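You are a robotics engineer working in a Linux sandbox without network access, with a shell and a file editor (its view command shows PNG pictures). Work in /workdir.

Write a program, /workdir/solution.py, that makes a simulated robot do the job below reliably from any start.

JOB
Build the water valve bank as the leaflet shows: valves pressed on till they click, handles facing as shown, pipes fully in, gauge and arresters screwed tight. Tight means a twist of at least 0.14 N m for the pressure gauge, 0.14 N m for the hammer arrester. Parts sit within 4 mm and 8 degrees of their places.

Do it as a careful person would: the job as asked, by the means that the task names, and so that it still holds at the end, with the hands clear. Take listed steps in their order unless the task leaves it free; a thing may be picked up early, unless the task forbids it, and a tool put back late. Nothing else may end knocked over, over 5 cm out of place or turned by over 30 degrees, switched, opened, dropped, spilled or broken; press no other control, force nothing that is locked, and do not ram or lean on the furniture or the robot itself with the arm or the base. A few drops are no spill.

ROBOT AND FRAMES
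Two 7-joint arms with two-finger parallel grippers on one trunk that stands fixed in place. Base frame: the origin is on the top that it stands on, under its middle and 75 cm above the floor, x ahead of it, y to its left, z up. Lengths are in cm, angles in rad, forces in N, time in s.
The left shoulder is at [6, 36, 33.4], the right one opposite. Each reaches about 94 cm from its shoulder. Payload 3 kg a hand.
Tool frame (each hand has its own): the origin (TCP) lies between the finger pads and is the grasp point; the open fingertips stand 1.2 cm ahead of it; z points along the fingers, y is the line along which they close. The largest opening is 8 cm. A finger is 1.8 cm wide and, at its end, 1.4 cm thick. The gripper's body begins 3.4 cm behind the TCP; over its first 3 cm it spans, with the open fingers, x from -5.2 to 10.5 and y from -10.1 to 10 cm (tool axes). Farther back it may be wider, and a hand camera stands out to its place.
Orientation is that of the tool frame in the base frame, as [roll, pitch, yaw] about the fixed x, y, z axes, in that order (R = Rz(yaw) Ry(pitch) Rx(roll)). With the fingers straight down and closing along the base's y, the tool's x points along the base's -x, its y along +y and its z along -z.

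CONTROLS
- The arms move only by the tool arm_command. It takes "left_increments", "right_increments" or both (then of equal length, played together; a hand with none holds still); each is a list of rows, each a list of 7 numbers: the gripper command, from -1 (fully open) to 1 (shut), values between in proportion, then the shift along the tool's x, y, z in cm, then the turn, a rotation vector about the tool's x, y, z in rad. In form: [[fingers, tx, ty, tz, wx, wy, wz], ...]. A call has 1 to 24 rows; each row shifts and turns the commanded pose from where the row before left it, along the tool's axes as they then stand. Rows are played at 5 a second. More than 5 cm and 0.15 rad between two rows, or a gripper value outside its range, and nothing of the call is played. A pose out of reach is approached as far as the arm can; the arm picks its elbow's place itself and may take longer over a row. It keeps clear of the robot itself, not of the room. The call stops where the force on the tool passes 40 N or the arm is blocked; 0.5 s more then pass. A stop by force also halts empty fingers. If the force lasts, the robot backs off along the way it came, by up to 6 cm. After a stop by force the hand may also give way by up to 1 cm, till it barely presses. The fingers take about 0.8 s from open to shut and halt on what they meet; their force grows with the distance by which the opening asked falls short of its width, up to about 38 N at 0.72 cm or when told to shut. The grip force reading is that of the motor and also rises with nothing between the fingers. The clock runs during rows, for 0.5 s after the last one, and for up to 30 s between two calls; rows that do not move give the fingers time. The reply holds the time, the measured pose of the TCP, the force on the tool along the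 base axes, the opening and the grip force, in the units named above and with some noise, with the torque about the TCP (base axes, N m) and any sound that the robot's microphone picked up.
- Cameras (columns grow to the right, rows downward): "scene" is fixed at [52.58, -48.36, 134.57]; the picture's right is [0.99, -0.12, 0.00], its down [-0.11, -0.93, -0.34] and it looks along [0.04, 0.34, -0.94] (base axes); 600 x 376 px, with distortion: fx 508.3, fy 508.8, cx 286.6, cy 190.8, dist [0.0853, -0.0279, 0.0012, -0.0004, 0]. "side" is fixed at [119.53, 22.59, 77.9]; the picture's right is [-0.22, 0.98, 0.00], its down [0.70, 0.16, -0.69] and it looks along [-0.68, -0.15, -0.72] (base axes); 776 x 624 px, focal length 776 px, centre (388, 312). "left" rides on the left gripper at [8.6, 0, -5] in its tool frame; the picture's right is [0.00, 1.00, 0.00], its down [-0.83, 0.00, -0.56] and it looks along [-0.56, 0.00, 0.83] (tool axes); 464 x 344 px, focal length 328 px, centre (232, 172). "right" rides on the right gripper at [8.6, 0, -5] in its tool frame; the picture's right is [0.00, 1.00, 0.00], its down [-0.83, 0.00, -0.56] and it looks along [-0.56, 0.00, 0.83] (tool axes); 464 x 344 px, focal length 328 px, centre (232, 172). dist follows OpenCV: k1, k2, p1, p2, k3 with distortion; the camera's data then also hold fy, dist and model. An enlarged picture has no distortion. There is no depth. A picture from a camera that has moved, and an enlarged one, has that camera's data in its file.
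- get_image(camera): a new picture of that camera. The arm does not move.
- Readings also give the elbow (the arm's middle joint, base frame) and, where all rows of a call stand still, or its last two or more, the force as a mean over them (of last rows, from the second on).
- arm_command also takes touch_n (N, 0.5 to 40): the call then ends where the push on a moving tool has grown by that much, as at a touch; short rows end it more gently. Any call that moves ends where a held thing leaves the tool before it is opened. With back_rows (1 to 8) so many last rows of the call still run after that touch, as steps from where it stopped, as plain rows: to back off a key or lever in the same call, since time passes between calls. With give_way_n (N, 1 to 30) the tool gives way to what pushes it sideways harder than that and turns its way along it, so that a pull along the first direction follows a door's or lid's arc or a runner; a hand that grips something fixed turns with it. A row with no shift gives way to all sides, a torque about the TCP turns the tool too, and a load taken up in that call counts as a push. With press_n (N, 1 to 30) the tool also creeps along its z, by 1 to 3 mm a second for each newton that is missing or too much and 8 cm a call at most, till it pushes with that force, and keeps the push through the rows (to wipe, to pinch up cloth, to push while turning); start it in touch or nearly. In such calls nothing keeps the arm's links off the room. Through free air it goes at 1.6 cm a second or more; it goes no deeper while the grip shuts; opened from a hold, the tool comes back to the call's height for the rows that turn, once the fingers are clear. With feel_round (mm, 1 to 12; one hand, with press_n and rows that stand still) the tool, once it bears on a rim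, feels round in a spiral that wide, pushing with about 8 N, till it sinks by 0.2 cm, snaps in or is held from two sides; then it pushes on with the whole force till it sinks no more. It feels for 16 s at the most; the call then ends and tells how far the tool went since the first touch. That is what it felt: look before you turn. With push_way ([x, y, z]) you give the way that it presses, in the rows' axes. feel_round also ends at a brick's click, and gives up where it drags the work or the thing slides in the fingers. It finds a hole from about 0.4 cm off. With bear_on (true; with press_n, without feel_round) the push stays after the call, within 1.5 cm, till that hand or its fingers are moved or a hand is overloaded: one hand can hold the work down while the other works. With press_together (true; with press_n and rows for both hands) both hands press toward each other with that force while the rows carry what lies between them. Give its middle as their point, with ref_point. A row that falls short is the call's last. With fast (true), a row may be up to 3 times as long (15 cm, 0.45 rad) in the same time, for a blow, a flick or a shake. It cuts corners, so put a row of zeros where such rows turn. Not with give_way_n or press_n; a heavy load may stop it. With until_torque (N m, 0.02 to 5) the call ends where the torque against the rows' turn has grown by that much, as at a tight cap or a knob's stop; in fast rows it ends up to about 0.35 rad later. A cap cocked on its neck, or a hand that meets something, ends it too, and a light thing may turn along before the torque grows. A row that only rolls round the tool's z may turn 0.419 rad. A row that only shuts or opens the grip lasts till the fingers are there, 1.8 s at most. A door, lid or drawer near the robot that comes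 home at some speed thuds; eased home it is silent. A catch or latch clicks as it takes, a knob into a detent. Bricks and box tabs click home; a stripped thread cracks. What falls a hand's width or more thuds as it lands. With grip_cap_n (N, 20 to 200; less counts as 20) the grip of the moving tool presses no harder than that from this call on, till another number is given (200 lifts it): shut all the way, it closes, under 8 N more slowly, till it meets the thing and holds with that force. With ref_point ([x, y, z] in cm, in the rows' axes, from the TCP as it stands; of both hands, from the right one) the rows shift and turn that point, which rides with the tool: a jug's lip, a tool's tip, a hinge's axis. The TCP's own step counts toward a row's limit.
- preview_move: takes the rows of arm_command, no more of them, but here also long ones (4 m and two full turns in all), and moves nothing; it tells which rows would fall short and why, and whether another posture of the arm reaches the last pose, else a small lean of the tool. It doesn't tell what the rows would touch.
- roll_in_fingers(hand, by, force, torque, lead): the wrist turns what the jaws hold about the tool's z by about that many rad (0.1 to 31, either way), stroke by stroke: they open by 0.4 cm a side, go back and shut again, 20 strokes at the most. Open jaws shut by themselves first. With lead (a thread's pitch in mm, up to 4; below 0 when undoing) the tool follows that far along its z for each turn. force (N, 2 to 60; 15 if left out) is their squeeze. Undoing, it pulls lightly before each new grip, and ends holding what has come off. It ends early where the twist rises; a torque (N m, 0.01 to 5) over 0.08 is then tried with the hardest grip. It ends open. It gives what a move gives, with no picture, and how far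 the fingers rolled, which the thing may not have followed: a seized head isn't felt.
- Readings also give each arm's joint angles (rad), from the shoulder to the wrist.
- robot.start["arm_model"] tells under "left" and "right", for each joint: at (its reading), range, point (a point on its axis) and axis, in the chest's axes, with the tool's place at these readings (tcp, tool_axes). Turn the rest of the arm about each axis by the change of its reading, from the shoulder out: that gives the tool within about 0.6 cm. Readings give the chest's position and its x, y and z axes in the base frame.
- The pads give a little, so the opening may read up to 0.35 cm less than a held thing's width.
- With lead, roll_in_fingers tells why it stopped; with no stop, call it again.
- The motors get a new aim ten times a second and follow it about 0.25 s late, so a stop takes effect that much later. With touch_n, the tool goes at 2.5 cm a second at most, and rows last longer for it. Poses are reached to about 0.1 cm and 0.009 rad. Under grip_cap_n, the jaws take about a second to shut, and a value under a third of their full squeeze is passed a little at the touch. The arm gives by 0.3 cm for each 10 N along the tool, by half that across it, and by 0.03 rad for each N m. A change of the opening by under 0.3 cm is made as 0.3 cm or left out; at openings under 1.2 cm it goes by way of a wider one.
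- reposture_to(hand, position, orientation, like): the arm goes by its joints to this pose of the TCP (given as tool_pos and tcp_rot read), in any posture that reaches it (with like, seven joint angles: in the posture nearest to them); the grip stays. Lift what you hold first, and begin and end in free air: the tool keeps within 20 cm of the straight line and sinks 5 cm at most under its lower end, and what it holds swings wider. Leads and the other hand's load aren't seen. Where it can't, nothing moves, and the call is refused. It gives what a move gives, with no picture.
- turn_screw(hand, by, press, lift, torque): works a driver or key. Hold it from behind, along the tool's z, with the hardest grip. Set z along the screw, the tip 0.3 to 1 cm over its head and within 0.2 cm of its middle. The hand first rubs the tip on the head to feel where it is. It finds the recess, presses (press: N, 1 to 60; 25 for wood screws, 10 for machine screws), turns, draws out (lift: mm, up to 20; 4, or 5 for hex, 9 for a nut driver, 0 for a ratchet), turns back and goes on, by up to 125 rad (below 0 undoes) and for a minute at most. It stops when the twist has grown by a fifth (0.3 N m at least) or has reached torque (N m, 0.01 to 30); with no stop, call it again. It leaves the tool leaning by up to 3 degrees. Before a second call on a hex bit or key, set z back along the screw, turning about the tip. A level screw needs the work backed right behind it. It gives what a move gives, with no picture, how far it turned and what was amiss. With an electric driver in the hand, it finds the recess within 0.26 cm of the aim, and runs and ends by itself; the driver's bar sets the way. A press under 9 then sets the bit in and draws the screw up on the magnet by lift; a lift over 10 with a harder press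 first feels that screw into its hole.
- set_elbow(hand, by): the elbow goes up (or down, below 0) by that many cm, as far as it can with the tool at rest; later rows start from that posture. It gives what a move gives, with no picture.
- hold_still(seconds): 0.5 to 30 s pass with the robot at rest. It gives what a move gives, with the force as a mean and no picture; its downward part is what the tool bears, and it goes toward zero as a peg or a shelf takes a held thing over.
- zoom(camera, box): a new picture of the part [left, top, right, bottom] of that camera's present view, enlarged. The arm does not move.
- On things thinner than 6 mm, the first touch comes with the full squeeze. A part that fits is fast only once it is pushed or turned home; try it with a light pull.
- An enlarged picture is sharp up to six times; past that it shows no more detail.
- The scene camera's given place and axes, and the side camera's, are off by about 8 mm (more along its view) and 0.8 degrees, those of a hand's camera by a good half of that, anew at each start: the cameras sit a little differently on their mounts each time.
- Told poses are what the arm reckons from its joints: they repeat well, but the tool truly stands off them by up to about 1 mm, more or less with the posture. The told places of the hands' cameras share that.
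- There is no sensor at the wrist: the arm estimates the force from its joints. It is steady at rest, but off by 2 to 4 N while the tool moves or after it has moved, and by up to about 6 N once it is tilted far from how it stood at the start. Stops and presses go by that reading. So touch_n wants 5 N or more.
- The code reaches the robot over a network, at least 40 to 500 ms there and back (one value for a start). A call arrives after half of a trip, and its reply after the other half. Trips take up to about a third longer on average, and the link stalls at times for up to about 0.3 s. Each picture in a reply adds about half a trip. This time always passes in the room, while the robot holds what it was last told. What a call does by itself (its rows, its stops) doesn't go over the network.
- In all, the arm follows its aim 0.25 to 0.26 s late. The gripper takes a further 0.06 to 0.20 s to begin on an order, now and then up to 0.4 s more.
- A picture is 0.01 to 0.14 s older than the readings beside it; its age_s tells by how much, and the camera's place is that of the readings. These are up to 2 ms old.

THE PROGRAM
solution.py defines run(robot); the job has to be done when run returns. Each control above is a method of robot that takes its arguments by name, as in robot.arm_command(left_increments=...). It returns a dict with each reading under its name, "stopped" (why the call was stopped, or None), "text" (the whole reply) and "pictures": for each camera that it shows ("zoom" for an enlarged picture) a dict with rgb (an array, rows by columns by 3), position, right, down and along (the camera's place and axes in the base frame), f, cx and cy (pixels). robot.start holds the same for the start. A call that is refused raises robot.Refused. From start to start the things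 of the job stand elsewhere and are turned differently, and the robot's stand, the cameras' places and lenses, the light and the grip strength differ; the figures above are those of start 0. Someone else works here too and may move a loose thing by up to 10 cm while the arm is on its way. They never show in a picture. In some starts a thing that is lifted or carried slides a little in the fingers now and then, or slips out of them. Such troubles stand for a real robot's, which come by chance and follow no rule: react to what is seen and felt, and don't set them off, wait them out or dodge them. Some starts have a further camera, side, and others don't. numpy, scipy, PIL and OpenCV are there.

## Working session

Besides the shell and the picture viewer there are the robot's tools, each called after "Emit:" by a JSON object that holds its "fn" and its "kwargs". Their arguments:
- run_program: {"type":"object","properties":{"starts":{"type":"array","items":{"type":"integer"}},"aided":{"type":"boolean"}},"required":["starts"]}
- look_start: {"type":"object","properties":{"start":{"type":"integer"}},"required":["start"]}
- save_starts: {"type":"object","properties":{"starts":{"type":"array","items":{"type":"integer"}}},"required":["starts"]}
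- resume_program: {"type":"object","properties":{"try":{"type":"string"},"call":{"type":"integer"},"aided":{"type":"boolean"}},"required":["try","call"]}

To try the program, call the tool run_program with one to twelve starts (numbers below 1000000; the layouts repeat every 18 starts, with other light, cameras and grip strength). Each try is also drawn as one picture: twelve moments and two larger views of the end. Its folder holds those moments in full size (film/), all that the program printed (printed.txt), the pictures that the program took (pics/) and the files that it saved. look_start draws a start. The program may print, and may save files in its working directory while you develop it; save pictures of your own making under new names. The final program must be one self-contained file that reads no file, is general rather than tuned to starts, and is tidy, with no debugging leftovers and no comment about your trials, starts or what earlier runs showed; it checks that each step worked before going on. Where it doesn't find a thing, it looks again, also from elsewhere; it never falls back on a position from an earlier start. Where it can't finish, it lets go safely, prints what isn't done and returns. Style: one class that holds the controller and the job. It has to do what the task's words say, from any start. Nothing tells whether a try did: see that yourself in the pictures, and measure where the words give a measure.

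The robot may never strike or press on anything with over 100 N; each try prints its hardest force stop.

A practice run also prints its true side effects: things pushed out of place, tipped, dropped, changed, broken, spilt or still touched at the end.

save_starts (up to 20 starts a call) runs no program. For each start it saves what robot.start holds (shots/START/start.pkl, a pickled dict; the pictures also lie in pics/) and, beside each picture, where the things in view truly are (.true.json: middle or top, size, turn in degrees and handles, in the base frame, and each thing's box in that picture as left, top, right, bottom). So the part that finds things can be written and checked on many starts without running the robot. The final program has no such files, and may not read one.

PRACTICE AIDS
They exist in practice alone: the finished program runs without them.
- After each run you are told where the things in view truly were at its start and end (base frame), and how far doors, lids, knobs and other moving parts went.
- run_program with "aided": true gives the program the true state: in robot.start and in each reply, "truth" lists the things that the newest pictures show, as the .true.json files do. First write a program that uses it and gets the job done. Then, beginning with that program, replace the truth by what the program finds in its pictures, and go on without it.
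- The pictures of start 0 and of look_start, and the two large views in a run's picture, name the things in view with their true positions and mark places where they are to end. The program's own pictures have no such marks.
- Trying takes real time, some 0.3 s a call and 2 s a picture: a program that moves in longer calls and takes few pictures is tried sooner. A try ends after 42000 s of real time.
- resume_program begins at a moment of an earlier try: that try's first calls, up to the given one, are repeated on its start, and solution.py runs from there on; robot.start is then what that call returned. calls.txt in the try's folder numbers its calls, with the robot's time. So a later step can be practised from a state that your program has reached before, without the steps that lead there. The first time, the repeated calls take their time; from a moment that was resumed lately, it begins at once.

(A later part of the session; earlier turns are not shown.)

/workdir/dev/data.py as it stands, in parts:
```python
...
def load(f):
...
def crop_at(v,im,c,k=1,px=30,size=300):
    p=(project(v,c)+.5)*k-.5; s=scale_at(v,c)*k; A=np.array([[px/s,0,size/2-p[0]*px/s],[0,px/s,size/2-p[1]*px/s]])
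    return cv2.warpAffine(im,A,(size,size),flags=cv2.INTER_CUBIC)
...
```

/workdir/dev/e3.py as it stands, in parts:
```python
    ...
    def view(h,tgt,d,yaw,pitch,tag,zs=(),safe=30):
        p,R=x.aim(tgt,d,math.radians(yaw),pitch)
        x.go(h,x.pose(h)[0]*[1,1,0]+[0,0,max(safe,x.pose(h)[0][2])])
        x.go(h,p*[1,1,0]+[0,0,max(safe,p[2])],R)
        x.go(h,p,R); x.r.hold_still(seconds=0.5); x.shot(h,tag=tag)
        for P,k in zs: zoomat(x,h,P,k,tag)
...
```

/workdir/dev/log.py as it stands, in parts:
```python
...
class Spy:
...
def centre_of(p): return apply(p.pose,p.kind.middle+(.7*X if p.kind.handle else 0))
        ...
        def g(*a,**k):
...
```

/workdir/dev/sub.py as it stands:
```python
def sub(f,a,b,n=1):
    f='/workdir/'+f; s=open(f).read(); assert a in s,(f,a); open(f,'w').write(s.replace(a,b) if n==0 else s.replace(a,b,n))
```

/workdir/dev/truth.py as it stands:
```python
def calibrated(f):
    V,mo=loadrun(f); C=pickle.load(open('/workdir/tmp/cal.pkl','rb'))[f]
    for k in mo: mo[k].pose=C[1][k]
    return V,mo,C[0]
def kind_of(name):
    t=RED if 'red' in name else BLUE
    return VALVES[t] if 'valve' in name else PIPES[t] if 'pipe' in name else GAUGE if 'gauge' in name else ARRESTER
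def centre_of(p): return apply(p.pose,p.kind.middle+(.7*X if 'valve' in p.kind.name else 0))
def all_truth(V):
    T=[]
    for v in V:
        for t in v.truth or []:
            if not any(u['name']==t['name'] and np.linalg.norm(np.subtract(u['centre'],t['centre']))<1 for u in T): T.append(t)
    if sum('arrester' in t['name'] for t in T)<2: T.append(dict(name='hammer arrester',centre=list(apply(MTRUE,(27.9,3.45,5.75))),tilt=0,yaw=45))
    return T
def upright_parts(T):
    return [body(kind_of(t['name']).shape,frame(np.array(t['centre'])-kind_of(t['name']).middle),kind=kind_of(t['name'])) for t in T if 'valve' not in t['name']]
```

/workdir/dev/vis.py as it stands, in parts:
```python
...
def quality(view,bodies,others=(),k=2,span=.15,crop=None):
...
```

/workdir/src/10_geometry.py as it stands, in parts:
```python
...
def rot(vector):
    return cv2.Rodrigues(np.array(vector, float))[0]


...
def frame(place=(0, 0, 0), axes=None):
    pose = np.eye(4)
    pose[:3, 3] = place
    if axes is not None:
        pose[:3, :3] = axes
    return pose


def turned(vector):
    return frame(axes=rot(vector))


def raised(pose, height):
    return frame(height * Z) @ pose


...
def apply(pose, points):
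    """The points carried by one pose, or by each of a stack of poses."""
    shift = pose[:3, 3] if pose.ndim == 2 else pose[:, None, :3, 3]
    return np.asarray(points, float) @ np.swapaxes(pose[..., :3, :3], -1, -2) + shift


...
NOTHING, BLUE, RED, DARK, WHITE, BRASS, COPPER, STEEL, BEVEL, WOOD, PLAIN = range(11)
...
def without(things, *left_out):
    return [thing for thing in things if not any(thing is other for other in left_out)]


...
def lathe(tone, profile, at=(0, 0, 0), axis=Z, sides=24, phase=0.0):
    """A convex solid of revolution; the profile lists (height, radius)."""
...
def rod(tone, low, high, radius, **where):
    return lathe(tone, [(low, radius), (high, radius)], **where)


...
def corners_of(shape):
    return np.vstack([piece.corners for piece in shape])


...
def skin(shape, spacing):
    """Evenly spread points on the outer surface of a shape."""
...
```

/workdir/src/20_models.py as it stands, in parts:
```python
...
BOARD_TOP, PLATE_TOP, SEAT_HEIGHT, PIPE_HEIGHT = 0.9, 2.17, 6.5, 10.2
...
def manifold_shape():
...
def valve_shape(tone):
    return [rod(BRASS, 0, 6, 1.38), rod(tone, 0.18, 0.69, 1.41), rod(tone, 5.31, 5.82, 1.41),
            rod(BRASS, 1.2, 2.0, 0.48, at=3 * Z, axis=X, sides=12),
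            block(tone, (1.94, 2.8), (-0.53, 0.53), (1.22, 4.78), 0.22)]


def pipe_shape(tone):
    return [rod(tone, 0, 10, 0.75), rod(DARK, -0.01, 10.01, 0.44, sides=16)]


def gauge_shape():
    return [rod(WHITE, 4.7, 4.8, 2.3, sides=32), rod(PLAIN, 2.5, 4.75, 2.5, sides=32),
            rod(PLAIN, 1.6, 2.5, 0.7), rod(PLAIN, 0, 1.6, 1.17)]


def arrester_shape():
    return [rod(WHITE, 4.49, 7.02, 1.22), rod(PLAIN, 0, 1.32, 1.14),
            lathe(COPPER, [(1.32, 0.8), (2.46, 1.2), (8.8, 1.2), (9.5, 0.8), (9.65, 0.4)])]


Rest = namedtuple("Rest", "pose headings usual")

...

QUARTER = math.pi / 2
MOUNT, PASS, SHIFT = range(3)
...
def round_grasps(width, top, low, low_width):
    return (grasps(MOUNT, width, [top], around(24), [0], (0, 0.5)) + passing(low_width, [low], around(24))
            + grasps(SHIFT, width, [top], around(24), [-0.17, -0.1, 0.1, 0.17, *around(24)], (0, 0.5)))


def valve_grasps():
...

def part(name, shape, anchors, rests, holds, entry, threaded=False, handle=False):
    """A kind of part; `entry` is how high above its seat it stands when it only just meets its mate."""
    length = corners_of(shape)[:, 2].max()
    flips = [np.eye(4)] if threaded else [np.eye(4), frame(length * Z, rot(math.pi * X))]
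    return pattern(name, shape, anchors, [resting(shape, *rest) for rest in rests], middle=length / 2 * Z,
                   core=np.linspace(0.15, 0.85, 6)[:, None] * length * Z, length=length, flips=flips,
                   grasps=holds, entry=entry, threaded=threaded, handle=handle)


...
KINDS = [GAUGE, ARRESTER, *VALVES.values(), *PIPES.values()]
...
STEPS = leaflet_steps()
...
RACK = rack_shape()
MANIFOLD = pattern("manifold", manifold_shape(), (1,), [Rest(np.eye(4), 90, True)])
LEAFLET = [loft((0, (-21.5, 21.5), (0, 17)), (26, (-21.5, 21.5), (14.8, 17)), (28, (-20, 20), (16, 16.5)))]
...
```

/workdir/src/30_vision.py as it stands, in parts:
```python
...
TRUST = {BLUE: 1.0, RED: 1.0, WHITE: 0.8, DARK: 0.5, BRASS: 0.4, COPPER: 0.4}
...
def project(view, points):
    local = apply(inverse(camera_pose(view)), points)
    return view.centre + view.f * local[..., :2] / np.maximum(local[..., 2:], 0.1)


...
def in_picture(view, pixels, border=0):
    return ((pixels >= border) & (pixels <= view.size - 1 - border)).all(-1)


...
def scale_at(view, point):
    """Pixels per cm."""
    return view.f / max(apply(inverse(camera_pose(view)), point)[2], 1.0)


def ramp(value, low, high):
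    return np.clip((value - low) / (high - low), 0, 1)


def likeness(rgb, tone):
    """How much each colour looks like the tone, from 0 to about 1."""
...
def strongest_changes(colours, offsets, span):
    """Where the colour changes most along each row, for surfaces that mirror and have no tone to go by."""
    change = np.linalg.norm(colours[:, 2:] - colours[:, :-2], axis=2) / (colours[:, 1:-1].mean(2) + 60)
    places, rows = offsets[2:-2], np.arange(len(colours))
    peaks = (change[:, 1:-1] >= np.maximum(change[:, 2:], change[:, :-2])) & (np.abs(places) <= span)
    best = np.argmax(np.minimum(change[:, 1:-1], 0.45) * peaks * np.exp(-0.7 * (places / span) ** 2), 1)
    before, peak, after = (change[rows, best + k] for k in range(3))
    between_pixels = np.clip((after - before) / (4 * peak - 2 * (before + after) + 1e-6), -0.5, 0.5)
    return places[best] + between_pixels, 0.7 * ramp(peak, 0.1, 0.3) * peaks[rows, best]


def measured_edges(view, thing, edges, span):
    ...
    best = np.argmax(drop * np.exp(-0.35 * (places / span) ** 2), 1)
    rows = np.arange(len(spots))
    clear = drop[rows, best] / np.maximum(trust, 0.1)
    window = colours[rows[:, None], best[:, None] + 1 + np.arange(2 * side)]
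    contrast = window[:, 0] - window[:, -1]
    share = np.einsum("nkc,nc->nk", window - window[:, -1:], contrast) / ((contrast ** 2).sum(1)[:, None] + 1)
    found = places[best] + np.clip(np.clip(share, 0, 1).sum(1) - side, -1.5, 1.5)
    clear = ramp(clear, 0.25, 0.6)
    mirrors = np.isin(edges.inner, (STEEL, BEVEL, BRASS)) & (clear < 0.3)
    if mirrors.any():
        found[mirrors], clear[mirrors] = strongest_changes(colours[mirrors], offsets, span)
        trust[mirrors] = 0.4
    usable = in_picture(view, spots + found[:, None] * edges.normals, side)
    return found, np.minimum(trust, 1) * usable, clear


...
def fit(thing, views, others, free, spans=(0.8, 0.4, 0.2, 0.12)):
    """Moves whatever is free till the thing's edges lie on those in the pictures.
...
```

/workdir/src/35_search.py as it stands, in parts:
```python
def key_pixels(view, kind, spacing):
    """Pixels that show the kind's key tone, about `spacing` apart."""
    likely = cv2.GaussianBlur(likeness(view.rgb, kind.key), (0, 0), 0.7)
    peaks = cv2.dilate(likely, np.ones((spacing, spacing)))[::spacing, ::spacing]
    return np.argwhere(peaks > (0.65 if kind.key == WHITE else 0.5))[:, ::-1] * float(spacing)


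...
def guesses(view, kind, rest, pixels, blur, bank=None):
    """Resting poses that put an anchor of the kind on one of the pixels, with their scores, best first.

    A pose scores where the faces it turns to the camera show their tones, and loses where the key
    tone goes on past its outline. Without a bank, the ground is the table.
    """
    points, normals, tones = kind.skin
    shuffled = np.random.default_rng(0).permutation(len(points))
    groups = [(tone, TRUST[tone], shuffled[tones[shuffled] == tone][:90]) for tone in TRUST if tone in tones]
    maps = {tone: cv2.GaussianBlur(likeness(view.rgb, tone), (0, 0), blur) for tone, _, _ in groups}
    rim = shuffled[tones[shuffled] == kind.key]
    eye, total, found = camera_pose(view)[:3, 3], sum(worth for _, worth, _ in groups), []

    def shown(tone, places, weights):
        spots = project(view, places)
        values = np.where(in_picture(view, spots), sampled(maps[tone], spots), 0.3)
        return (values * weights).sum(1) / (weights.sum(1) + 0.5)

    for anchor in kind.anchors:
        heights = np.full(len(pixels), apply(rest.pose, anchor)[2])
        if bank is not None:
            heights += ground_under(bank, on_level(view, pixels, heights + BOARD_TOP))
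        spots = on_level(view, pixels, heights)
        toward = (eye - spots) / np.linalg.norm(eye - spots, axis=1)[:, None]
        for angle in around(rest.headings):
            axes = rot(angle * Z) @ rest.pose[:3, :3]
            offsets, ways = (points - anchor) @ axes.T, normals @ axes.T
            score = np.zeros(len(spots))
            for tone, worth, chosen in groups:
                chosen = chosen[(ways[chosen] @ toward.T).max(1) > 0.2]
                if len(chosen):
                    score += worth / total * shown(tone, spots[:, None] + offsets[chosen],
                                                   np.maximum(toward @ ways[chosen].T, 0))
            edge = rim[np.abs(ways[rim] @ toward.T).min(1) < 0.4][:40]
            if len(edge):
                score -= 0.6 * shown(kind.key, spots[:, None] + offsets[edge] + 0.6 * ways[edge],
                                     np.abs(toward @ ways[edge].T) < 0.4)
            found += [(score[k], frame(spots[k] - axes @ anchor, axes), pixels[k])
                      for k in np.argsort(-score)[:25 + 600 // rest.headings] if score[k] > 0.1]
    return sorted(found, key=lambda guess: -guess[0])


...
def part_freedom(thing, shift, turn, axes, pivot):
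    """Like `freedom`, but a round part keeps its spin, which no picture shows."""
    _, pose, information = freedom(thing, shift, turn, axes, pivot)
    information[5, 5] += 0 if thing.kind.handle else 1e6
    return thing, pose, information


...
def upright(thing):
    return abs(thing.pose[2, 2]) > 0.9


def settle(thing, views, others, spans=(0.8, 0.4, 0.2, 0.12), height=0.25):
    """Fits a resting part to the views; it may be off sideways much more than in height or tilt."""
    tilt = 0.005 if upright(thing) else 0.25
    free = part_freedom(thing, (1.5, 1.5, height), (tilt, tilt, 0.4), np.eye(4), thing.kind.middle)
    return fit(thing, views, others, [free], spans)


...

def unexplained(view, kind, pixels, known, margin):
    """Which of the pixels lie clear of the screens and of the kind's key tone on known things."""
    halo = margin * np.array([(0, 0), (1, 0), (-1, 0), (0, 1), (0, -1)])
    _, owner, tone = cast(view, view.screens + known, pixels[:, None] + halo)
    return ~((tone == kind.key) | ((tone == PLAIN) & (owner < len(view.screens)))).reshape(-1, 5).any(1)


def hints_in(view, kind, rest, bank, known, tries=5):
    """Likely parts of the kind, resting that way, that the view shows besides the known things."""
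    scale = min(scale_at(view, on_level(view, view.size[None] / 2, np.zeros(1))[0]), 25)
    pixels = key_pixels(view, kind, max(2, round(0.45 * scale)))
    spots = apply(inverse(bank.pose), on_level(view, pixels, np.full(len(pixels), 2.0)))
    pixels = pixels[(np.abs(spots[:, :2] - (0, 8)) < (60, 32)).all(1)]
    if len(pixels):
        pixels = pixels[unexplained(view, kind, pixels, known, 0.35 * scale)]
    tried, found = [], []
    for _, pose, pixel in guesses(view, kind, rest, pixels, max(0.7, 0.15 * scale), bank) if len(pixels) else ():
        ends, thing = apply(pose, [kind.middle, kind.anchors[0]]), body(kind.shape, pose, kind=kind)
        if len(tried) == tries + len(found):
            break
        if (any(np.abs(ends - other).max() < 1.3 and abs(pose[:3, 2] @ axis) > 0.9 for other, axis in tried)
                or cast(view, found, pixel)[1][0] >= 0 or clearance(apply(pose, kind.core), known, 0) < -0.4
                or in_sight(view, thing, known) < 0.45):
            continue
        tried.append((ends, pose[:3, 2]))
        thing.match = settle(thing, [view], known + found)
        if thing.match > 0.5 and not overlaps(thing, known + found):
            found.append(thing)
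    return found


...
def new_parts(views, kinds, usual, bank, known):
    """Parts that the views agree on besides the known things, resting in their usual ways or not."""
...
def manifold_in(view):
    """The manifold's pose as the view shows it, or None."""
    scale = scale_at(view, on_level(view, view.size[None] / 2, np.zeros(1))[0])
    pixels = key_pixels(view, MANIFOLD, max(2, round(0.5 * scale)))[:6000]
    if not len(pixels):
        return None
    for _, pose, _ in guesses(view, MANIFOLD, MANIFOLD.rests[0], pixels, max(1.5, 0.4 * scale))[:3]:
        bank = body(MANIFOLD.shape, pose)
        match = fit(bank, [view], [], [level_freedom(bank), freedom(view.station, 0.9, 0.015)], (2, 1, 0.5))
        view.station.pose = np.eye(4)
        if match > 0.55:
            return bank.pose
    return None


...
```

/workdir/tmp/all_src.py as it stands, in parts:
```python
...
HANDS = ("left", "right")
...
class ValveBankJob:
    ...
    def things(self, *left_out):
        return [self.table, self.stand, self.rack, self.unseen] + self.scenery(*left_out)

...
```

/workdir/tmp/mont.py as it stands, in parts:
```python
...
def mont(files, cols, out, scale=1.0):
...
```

View /workdir/tmp/m.png

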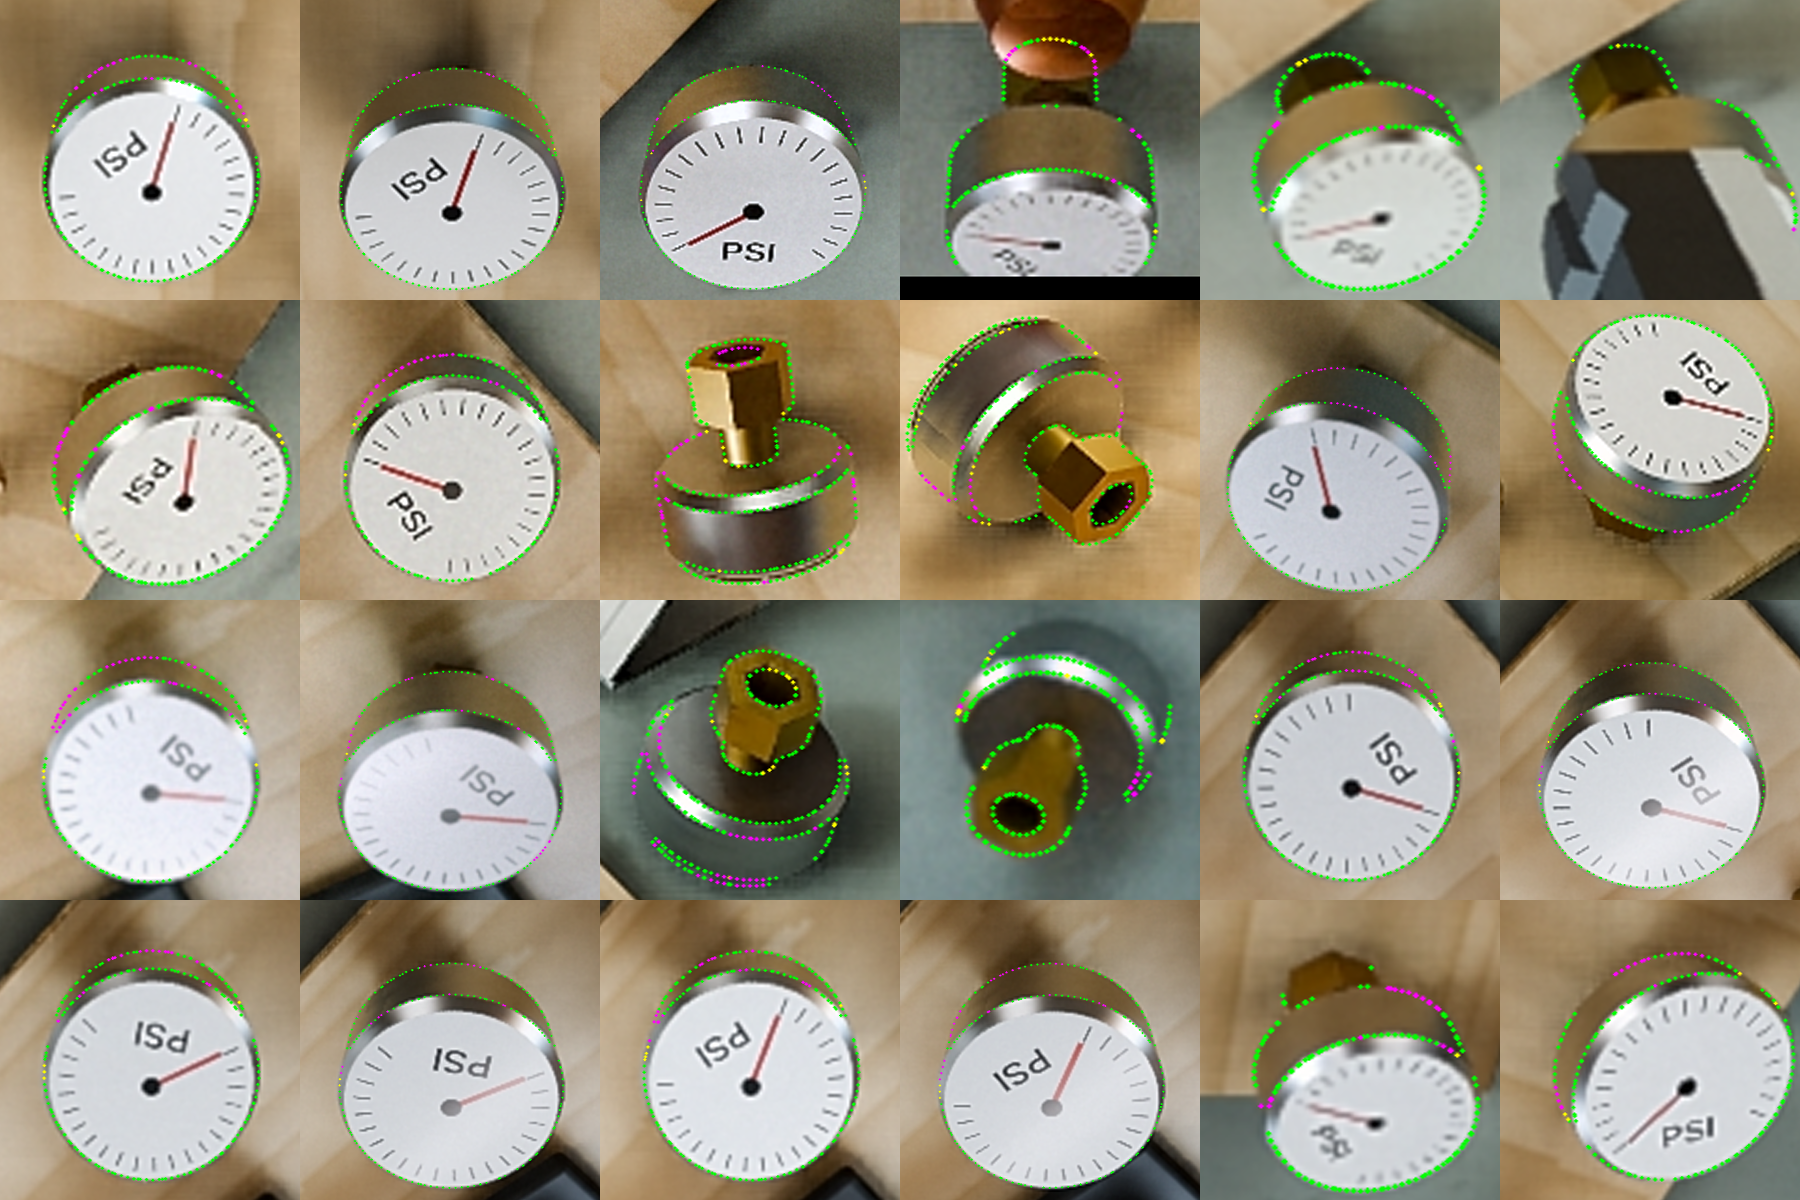

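```bash
cd /workdir && export OMP_NUM_THREADS=1 && python3 - <<'E'
exec(open('dev/sub.py').read())
f='src/20_models.py'
sub(f,'''    return [rod(WHITE, 4.7, 4.8, 2.3, sides=32), rod(PLAIN, 2.5, 4.75, 2.5, sides=32),
            rod(PLAIN, 1.6, 2.5, 0.7), rod(PLAIN, 0, 1.6, 1.17)]''','''    return [rod(WHITE, 4.7, 4.8, 2.24, sides=32), rod(BRASS, 0, 1.5, 1.19), rod(DARK, -0.01, 1, 0.6, sides=12),
            rod(BRASS, 1.5, 2.52, 0.66, sides=12), rod(STEEL, 2.51, 2.6, 2.22, sides=32),
            lathe(BEVEL, [(2.52, 2.22), (2.82, 2.49)], sides=32), rod(STEEL, 2.82, 4.48, 2.49, sides=32),
            lathe(BEVEL, [(4.48, 2.49), (4.79, 2.24)], sides=32)]''')
sub(f,"rod(PLAIN, 0, 1.32, 1.14),","rod(BRASS, 0, 1.32, 1.14),")
s=open(f).read()
a=s.index('Rest = namedtuple'); b=s.index('QUARTER = ')
s=s[:a]+'''Rest = namedtuple("Rest", "pose headings key anchors usual")


def resting(shape, turns, headings, anchors, usual=False):
    """How the shape, turned in that order, rests on the level z = 0.

    With it go the number of headings to try, and the solids whose tone gives it away in a picture.
    """
    pose = np.eye(4)
    for turn in turns:
        pose = turned(turn) @ pose
    return Rest(raised(pose, -apply(pose, corners_of(shape))[:, 2].min()), headings, shape[anchors[0]].tone,
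                [shape[k].middle for k in anchors], usual)


def pattern(name, shape, rests, **more):
    """What it takes to find a shape in a picture."""
    size = np.ptp(corners_of(shape), axis=0).max()
    return SimpleNamespace(name=name, shape=shape, skin=skin(shape, max(0.45, size / 35)), rests=rests, **more)


'''+s[b:]
a=s.index('def part('); b=s.index('KINDS = ')
s=s[:a]+'''def part(name, shape, rests, holds, entry, threaded=False, handle=False):
    """A kind of part; `entry` is how high above its seat it stands when it only just meets its mate."""
    length = corners_of(shape)[:, 2].max()
    flips = [np.eye(4)] if threaded else [np.eye(4), frame(length * Z, rot(math.pi * X))]
    return pattern(name, shape, [resting(shape, *rest) for rest in rests], middle=length / 2 * Z,
                   core=np.linspace(0.15, 0.85, 6)[:, None] * length * Z, length=length, flips=flips,
                   grasps=holds, entry=entry, threaded=threaded, handle=handle)


COLOUR_NAMES = {RED: "red", BLUE: "blue"}
STANDING, LYING = ((), 1, [0], True), ([QUARTER * X], 48, [0])
VALVES = {tone: part(f"{colour} valve", valve_shape(tone), [((), 18, [4, 1], True), ([QUARTER * X, 0.3 * Y], 24, [4, 1], True)],
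                     valve_grasps(), 2.18, handle=True) for tone, colour in COLOUR_NAMES.items()}
PIPES = {tone: part(f"{colour} pipe", pipe_shape(tone), [STANDING, LYING], round_grasps(1.5, 8.3, 4.5, 1.5), 2.3)
         for tone, colour in COLOUR_NAMES.items()}
GAUGE = part("gauge", gauge_shape(), [STANDING, ([math.pi * X], 1, [1]), ([1.08 * X], 24, [0]), ([QUARTER * X], 24, [0]),
                                      ([QUARTER * X], 24, [1])], round_grasps(5.0, 3.8, 0.7, 2.2), 1.18, threaded=True)
ARRESTER = part("arrester", arrester_shape(), [STANDING, LYING], round_grasps(2.4, 8.0, 4.2, 2.4), 1.18, threaded=True)
'''+s[b:]
s=s.replace('''MANIFOLD = pattern("manifold", manifold_shape(), (1,), [Rest(np.eye(4), 90, True)])''','''MANIFOLD = pattern("manifold", manifold_shape(), [Rest(np.eye(4), 90, RED, [(0, 1.71, PLATE_TOP)], True)])''')
open(f,'w').write(s)
f='src/30_vision.py'
sub(f,"mirrors = np.isin(edges.inner, (STEEL, BEVEL, BRASS)) & (clear < 0.3)","mirrors = (np.isin(edges.inner, (STEEL, BEVEL, BRASS, COPPER)) | (edges.outer == BEVEL)) & (clear < 0.3)")
f='src/35_search.py'
sub(f,'''def key_pixels(view, kind, spacing):
    """Pixels that show the kind's key tone, about `spacing` apart."""
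    likely = cv2.GaussianBlur(likeness(view.rgb, kind.key), (0, 0), 0.7)
    peaks = cv2.dilate(likely, np.ones((spacing, spacing)))[::spacing, ::spacing]
    return np.argwhere(peaks > (0.65 if kind.key == WHITE else 0.5))[:, ::-1] * float(spacing)
''','''def tone_map(view, tone, blur):
    """Where the picture shows the tone; a bright bevel shows as a sharp change of colour."""
    if tone == BEVEL:
        contrast = cv2.morphologyEx(view.rgb, cv2.MORPH_GRADIENT, np.ones((3, 3)))
        return cv2.GaussianBlur(ramp(contrast.max(2) / (view.rgb.mean(2) + 60), 0.1, 0.35), (0, 0), blur)
    return cv2.GaussianBlur(likeness(view.rgb, tone), (0, 0), blur)


def key_pixels(view, key, spacing):
    """Pixels that show the key tone, about `spacing` apart."""
    peaks = cv2.dilate(tone_map(view, key, 0.7), np.ones((spacing, spacing)))[::spacing, ::spacing]
    return np.argwhere(peaks > (0.65 if key == WHITE else 0.5))[:, ::-1] * float(spacing)
''')
sub(f,'''    groups = [(tone, TRUST[tone], shuffled[tones[shuffled] == tone][:90]) for tone in TRUST if tone in tones]
    maps = {tone: cv2.GaussianBlur(likeness(view.rgb, tone), (0, 0), blur) for tone, _, _ in groups}
    rim = shuffled[tones[shuffled] == kind.key]''','''    groups = [(tone, worth, shuffled[tones[shuffled] == tone][:90])
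              for tone, worth in {**TRUST, BEVEL: 0.5}.items() if (tones == tone).sum() > 8]
    maps = {tone: tone_map(view, tone, blur) for tone, _, _ in groups}
    rim = shuffled[tones[shuffled] == rest.key]''')
sub(f,"for anchor in kind.anchors:","for anchor in rest.anchors:")
sub(f,"shown(kind.key,","shown(rest.key,")
sub(f,'''    return abs(thing.pose[2, 2]) > 0.9
''','''    return abs(thing.pose[2, 2]) > 0.99
''')
sub(f,'''    tilt = 0.005 if upright(thing) else 0.25
    free = part_freedom(thing, (1.5, 1.5, height), (tilt, tilt, 0.4), np.eye(4), thing.kind.middle)
    return fit(thing, views, others, [free], spans)''','''    standing = upright(thing)
    height, tilt = (0.01, 0.002) if standing else (height, 0.25)
    free = part_freedom(thing, (1.5, 1.5, height), (tilt, tilt, 0.4), np.eye(4), thing.kind.middle)
    return fit(thing, views, others, [free], spans) * (standing or abs(thing.pose[2, 2]) < 0.75)''')
sub(f,'''def unexplained(view, kind, pixels, known, margin):
    """Which of the pixels lie clear of the screens and of the kind's key tone on known things."""''','''def unexplained(view, key, pixels, known, margin):
    """Which of the pixels lie clear of the screens and of the key tone on known things."""''')
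sub(f,"return ~((tone == kind.key) |","return ~((tone == key) | (tone == COPPER) & (key == BRASS) |")
sub(f,"key_pixels(view, kind, max(2, round(0.45","key_pixels(view, rest.key, max(2, round(0.45")
sub(f,"unexplained(view, kind, pixels, known, 0.35","unexplained(view, rest.key, pixels, known, 0.35")
sub(f,"[kind.middle, kind.anchors[0]]","[kind.middle, rest.anchors[0]]")
sub(f,"key_pixels(view, MANIFOLD, max","key_pixels(view, RED, max")
E
cat > tmp/a8.py <<'E'
exec(open('/workdir/dev/data.py').read())
ims=[]; stats={}
def survey_views(f):
    V=load(f)
    if '/01'+'1_' in f or '/012_' in f:
        U=[v for v in V if (v.cam=='scene' and v.tag=='tile') or v.tag.startswith('far')]; return V,[U[3::2]+U[:3]]
    S=[v for v in V if 'survey' in v.tag]; G=[]
    for v in S:
        if not G or (v.cam=='scene' and G[-1][-1].cam in HANDS): G.append([])
        G[-1].append(v)
    return V,[g[::-1] for g in G]
for f,k in eval(sys.argv[1]):
    V,G=survey_views(f); U=G[k]; T=all_truth(U); fix=U[0].fix; bank=fix[0]; t0=time.time(); out=[]; got=[]
    need={k:sum(s.kind is k for s in STEPS) for k in map(id,KINDS)}; miss=lambda:[k for k in KINDS if sum(p.kind is k for p in got)<sum(s.kind is k for s in STEPS)]
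    for usual in(True,True,False):
        got+=new_parts(U,miss() if sys.argv[3]=='m' else KINDS,usual,bank,fix+got)
    for p in got:
        kind=p.kind; c=centre_of(p); d=min([(np.linalg.norm(c-t['centre']),i) for i,t in enumerate(T) if kind_of(t['name']) is kind]+[(99,0)])
        good=d[0]<1.0 and upright(p)==(not 20<T[d[1]]['tilt']<160); p.t=d[1] if good else -1
        stats.setdefault((kind.name.split()[-1],good),[]).append((p.match,d[0]))
        if (not good) or (good and (p.match<.75 or d[0]>.3 or k)) and (not k or kind is GAUGE): out.append(f"{'ok' if good else 'BAD'} {kind.name} m{p.match:.2f} d{d[0]:.1f} az{p.pose[2,2]:.1f}")
    hit={p.t for p in got}; t1=time.time()
    for c,bs in [(np.array(t['centre']),[]) for i,t in enumerate(T) if i not in hit and any(w in t['name'] for w in('valve','pipe','gauge','arrester'))]+[(centre_of(p),[p]) for p in got if p.t<0 or p.match<.7]:
        vs=[v for v in U if in_picture(v,project(v,c),5)]; vs.sort(key=lambda v:-scale_at(v,c))
        for v in (vs*4)[:4]: ims.append(crop_at(v,quality(v,bs,without(got,*bs)+fix),c,2,16,160))
    print(f[-20:-8],len(U),round(t1-t0,1),'missed',[t['name'] for i,t in enumerate(T) if i not in hit],out,flush=True)
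for k,x in sorted(stats.items()): x=np.array(x); print(k,len(x),'match',np.percentile(x[:,0],[0,10,50,90,100]).round(2),'d',np.percentile(x[:,1],[50,90,100]).round(2))
if ims: mont(ims[:96],12,sys.argv[2])
E
python3 tmp/a8.py "[(f,0) for f in RUNS[:6]]" tmp/m1.png m > tmp/o1.txt 2>&1 &
python3 tmp/a8.py "[(f,0) for f in RUNS[6:]]+[('runs/013_start4/log.pkl',0),('runs/013_start4/log.pkl',1),('runs/014_start0/log.pkl',0),('runs/014_start0/log.pkl',4)]" tmp/m2.png m > tmp/o2.txt 2>&1; wait; cat tmp/o1.txt tmp/o2.txt
```

```text
011_start100 6 18.1 missed [] ['ok red valve m0.76 d0.7 az-0.0', 'ok blue valve m0.71 d0.7 az-0.3', 'ok blue valve m0.68 d0.3 az-0.0', 'ok gauge m0.65 d0.1 az1.0']
012_start112 6 39.9 missed ['blue valve', 'red valve', 'pressure gauge'] ['ok blue valve m0.98 d0.4 az0.0', 'BAD blue valve m0.66 d1.1 az0.2', 'BAD gauge m0.77 d80.3 az0.0']
012_start114 7 19.2 missed [] ['ok blue valve m0.97 d0.5 az0.0', 'ok blue valve m0.94 d0.5 az0.0', 'ok blue valve m0.88 d0.3 az-0.0', 'ok blue valve m0.62 d0.0 az1.0']
012_start116 7 44.0 missed ['pressure gauge'] ['ok blue valve m0.90 d0.7 az0.3', 'ok red valve m0.81 d0.8 az0.0', 'ok blue pipe m0.80 d0.9 az1.0', 'ok red pipe m0.64 d0.2 az1.0']
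012_start117 7 18.2 missed [] ['ok blue valve m0.77 d0.8 az0.2', 'ok gauge m0.67 d0.3 az1.0']
012_start119 7 19.8 missed [] ['ok red valve m0.93 d0.4 az0.0', 'ok blue valve m0.87 d0.4 az0.0', 'ok blue pipe m0.74 d0.2 az1.0', 'ok arrester m0.72 d0.2 az1.0', 'ok gauge m0.68 d0.2 az1.0', 'ok arrester m0.65 d0.2 az1.0']
('arrester', np.True_) 12 match [0.65 0.73 0.91 0.94 0.95] d [0.19 0.24 0.27]
('gauge', np.False_) 1 match [0.77 0.77 0.77 0.77 0.77] d [80.33 80.33 80.33]
('gauge', np.True_) 4 match [0.65 0.66 0.68 0.76 0.8 ] d [0.17 0.23 0.26]
('pipe', np.True_) 42 match [0.64 0.79 0.87 0.96 0.99] d [0.18 0.27 0.92]
('valve', np.False_) 1 match [0.66 0.66 0.66 0.66 0.66] d [1.09 1.09 1.09]
('valve', np.True_) 40 match [0.62 0.77 0.88 0.96 0.98] d [0.23 0.69 0.76]
012_start120 7 47.6 missed ['blue valve', 'pressure gauge'] ['ok red valve m0.86 d0.4 az-0.0', 'ok blue pipe m0.84 d0.3 az1.0', 'ok blue pipe m0.80 d0.3 az1.0', 'ok red pipe m0.79 d0.4 az1.0', 'ok blue valve m0.78 d0.3 az0.0', 'BAD blue valve m0.77 d1.0 az0.0', 'ok blue pipe m0.75 d0.3 az1.0', 'ok red pipe m0.72 d0.3 az1.0', 'ok blue pipe m0.71 d0.3 az1.0']
012_start122 7 37.9 missed ['pressure gauge'] ['ok blue valve m0.88 d0.4 az0.0', 'ok red pipe m0.72 d0.2 az1.0', 'ok red pipe m0.67 d0.3 az1.0']
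012_start125 7 18.0 missed [] ['ok blue valve m0.90 d0.6 az-0.1', 'ok blue valve m0.88 d0.6 az-0.0', 'ok red pipe m0.83 d0.3 az1.0', 'ok blue valve m0.78 d1.0 az-0.2', 'ok gauge m0.65 d0.2 az1.0']
s/013_start4 10 32.3 missed ['blue valve'] ['ok blue pipe m0.91 d0.3 az1.0', 'BAD blue valve m0.86 d1.2 az0.0', 'ok gauge m0.73 d0.3 az1.0']
s/013_start4 10 68.2 missed ['blue valve'] ['BAD blue valve m0.84 d1.2 az0.0', 'ok gauge m0.77 d0.2 az0.0']
s/014_start0 10 28.9 missed [] ['ok gauge m0.66 d0.2 az1.0']
s/014_start0 10 67.3 missed [] ['ok gauge m0.74 d0.3 az-1.0']
('arrester', np.True_) 14 match [0.79 0.82 0.85 0.91 0.94] d [0.16 0.24 0.26]
('gauge', np.True_) 5 match [0.65 0.65 0.73 0.76 0.77] d [0.2  0.3  0.31]
('pipe', np.True_) 49 match [0.67 0.74 0.81 0.89 0.99] d [0.2  0.31 0.43]
('valve', np.False_) 3 match [0.77 0.79 0.84 0.85 0.86] d [1.18 1.19 1.19]
('valve', np.True_) 46 match [0.76 0.79 0.89 0.94 0.96] d [0.2  0.35 0.95]
```

```bash
cd /workdir && export OMP_NUM_THREADS=1 && python3 - <<'E'
exec(open('dev/sub.py').read())
f='src/30_vision.py'
sub(f,"mirrors = (np.isin(edges.inner, (STEEL, BEVEL, BRASS, COPPER)) | (edges.outer == BEVEL)) & (clear < 0.3)","mirrors = (np.isin(edges.inner, (STEEL, BEVEL)) | (edges.outer == BEVEL)) & (clear < 0.3)")
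sub(f,"0.7 * ramp(peak, 0.1, 0.3)","0.7 * ramp(peak, 0.06, 0.24)")
sub(f,"trust[mirrors] = 0.4","trust[mirrors] = 0.3")
E
cat > ev.sh <<'E'
#!/bin/bash
cd /workdir; export OMP_NUM_THREADS=1
python3 tmp/a8.py "[(f,0) for f in RUNS[:7]]" tmp/m1.png m > tmp/o1.txt 2>&1 &
sleep 2; python3 tmp/a8.py "[(f,0) for f in RUNS[7:]]+[('runs/013_start4/log.pkl',0),('runs/013_start4/log.pkl',1),('runs/014_start0/log.pkl',0),('runs/014_start0/log.pkl',4)]" tmp/m2.png m > tmp/o2.txt 2>&1; wait; cat tmp/o1.txt tmp/o2.txt
E
chmod +x ev.sh; ./ev.sh
```

```text
011_start100 6 19.9 missed ['blue valve'] ['ok red valve m0.73 d0.5 az-0.0', 'ok gauge m0.68 d0.1 az1.0', 'ok blue valve m0.65 d0.7 az-0.3']
012_start112 6 18.5 missed ['blue valve', 'red valve'] ['ok blue valve m0.95 d0.4 az0.0', 'ok red valve m0.77 d0.8 az-0.1', 'ok gauge m0.60 d0.2 az1.0', 'BAD blue valve m0.64 d1.1 az0.2']
012_start114 7 20.6 missed ['blue valve'] ['ok blue valve m0.92 d0.5 az0.0', 'ok blue valve m0.89 d0.5 az0.0', 'ok red valve m0.81 d1.0 az-0.0', 'ok blue valve m0.74 d1.0 az-0.0']
012_start116 7 44.0 missed ['pressure gauge'] ['ok blue valve m0.88 d0.7 az0.3', 'ok blue pipe m0.80 d0.9 az1.0', 'ok red valve m0.76 d0.8 az-0.0', 'ok red valve m0.73 d0.2 az0.0', 'ok red pipe m0.64 d0.2 az1.0', 'ok red valve m0.62 d0.0 az1.0']
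012_start117 7 14.4 missed [] ['ok red valve m0.85 d0.9 az-0.0', 'ok blue valve m0.75 d0.2 az0.2', 'ok gauge m0.67 d0.3 az1.0']
012_start119 7 29.9 missed ['hammer arrester'] ['ok red valve m0.87 d0.4 az0.0', 'ok blue valve m0.83 d0.8 az0.0', 'ok blue pipe m0.74 d0.2 az1.0', 'ok gauge m0.71 d0.2 az1.0', 'ok blue valve m0.69 d0.3 az0.0', 'ok arrester m0.67 d0.2 az1.0']
012_start120 7 47.5 missed ['blue valve', 'pressure gauge'] ['ok blue pipe m0.84 d0.3 az1.0', 'ok red valve m0.82 d0.9 az0.0', 'ok blue pipe m0.80 d0.3 az1.0', 'ok red pipe m0.79 d0.4 az1.0', 'ok blue pipe m0.75 d0.3 az1.0', 'ok blue valve m0.74 d0.2 az-0.0', 'ok red pipe m0.72 d0.3 az1.0', 'ok blue pipe m0.71 d0.3 az1.0', 'BAD blue valve m0.71 d1.1 az0.0', 'ok blue valve m0.70 d0.3 az0.0']
('arrester', np.True_) 13 match [0.67 0.77 0.86 0.9  0.91] d [0.17 0.24 0.27]
('gauge', np.True_) 5 match [0.6  0.63 0.68 0.78 0.83] d [0.18 0.23 0.26]
('pipe', np.True_) 49 match [0.64 0.76 0.86 0.95 0.99] d [0.2  0.3  0.92]
('valve', np.False_) 2 match [0.64 0.65 0.67 0.7  0.71] d [1.1  1.11 1.12]
('valve', np.True_) 44 match [0.62 0.73 0.84 0.92 0.95] d [0.25 0.83 0.99]
012_start122 7 44.0 missed ['pressure gauge'] ['ok blue valve m0.85 d0.4 az0.0', 'ok arrester m0.75 d0.1 az1.0', 'ok red pipe m0.72 d0.2 az1.0', 'ok red valve m0.72 d0.1 az1.0', 'ok blue valve m0.71 d0.2 az-0.0', 'ok blue valve m0.71 d0.2 az0.0', 'ok red pipe m0.67 d0.3 az1.0']
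012_start125 7 21.9 missed [] ['ok red pipe m0.83 d0.3 az1.0', 'ok blue valve m0.82 d0.6 az-0.1', 'ok blue valve m0.80 d0.6 az-0.1', 'ok blue valve m0.75 d0.2 az0.0', 'ok blue valve m0.70 d0.3 az-0.2', 'ok gauge m0.67 d0.2 az1.0']
s/013_start4 10 38.7 missed [] ['ok blue pipe m0.91 d0.3 az1.0', 'ok red valve m0.84 d0.8 az-0.0', 'ok gauge m0.75 d0.3 az1.0', 'ok red valve m0.63 d0.1 az1.0']
s/013_start4 10 90.3 missed ['red valve'] ['ok gauge m0.74 d0.2 az0.0']
s/014_start0 10 26.6 missed [] ['ok gauge m0.68 d0.2 az1.0']
s/014_start0 10 65.2 missed [] ['ok gauge m0.77 d0.3 az-1.0']
('arrester', np.True_) 12 match [0.75 0.77 0.79 0.86 0.91] d [0.17 0.25 0.26]
('gauge', np.True_) 5 match [0.67 0.68 0.74 0.76 0.77] d [0.2  0.3  0.32]
('pipe', np.True_) 42 match [0.67 0.76 0.82 0.89 0.99] d [0.19 0.28 0.32]
('valve', np.True_) 41 match [0.63 0.72 0.84 0.9  0.94] d [0.23 0.39 0.9 ]
```

```bash
cd /workdir && export OMP_NUM_THREADS=1 && sed -i 's/if p.t<0 or p.match<.7\]/if p.t<0 or p.d>.6]/; s/p.t=d\[1\] if good else -1/p.t=d[1] if good else -1; p.d=d[0]/; s/c,2,16,160))/c,2,24,220))/; s/mont(ims\[:96\],12/mont(ims[:64],8/' tmp/a8.py && (python3 tmp/a8.py "[(f,0) for f in RUNS[1:4]]" tmp/m1.png m > tmp/o1.txt 2>&1 & sleep 2; python3 tmp/a8.py "[(f,0) for f in RUNS[5:8]]" tmp/m2.png m > tmp/o2.txt 2>&1; wait)
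```

```text
(no output)
```

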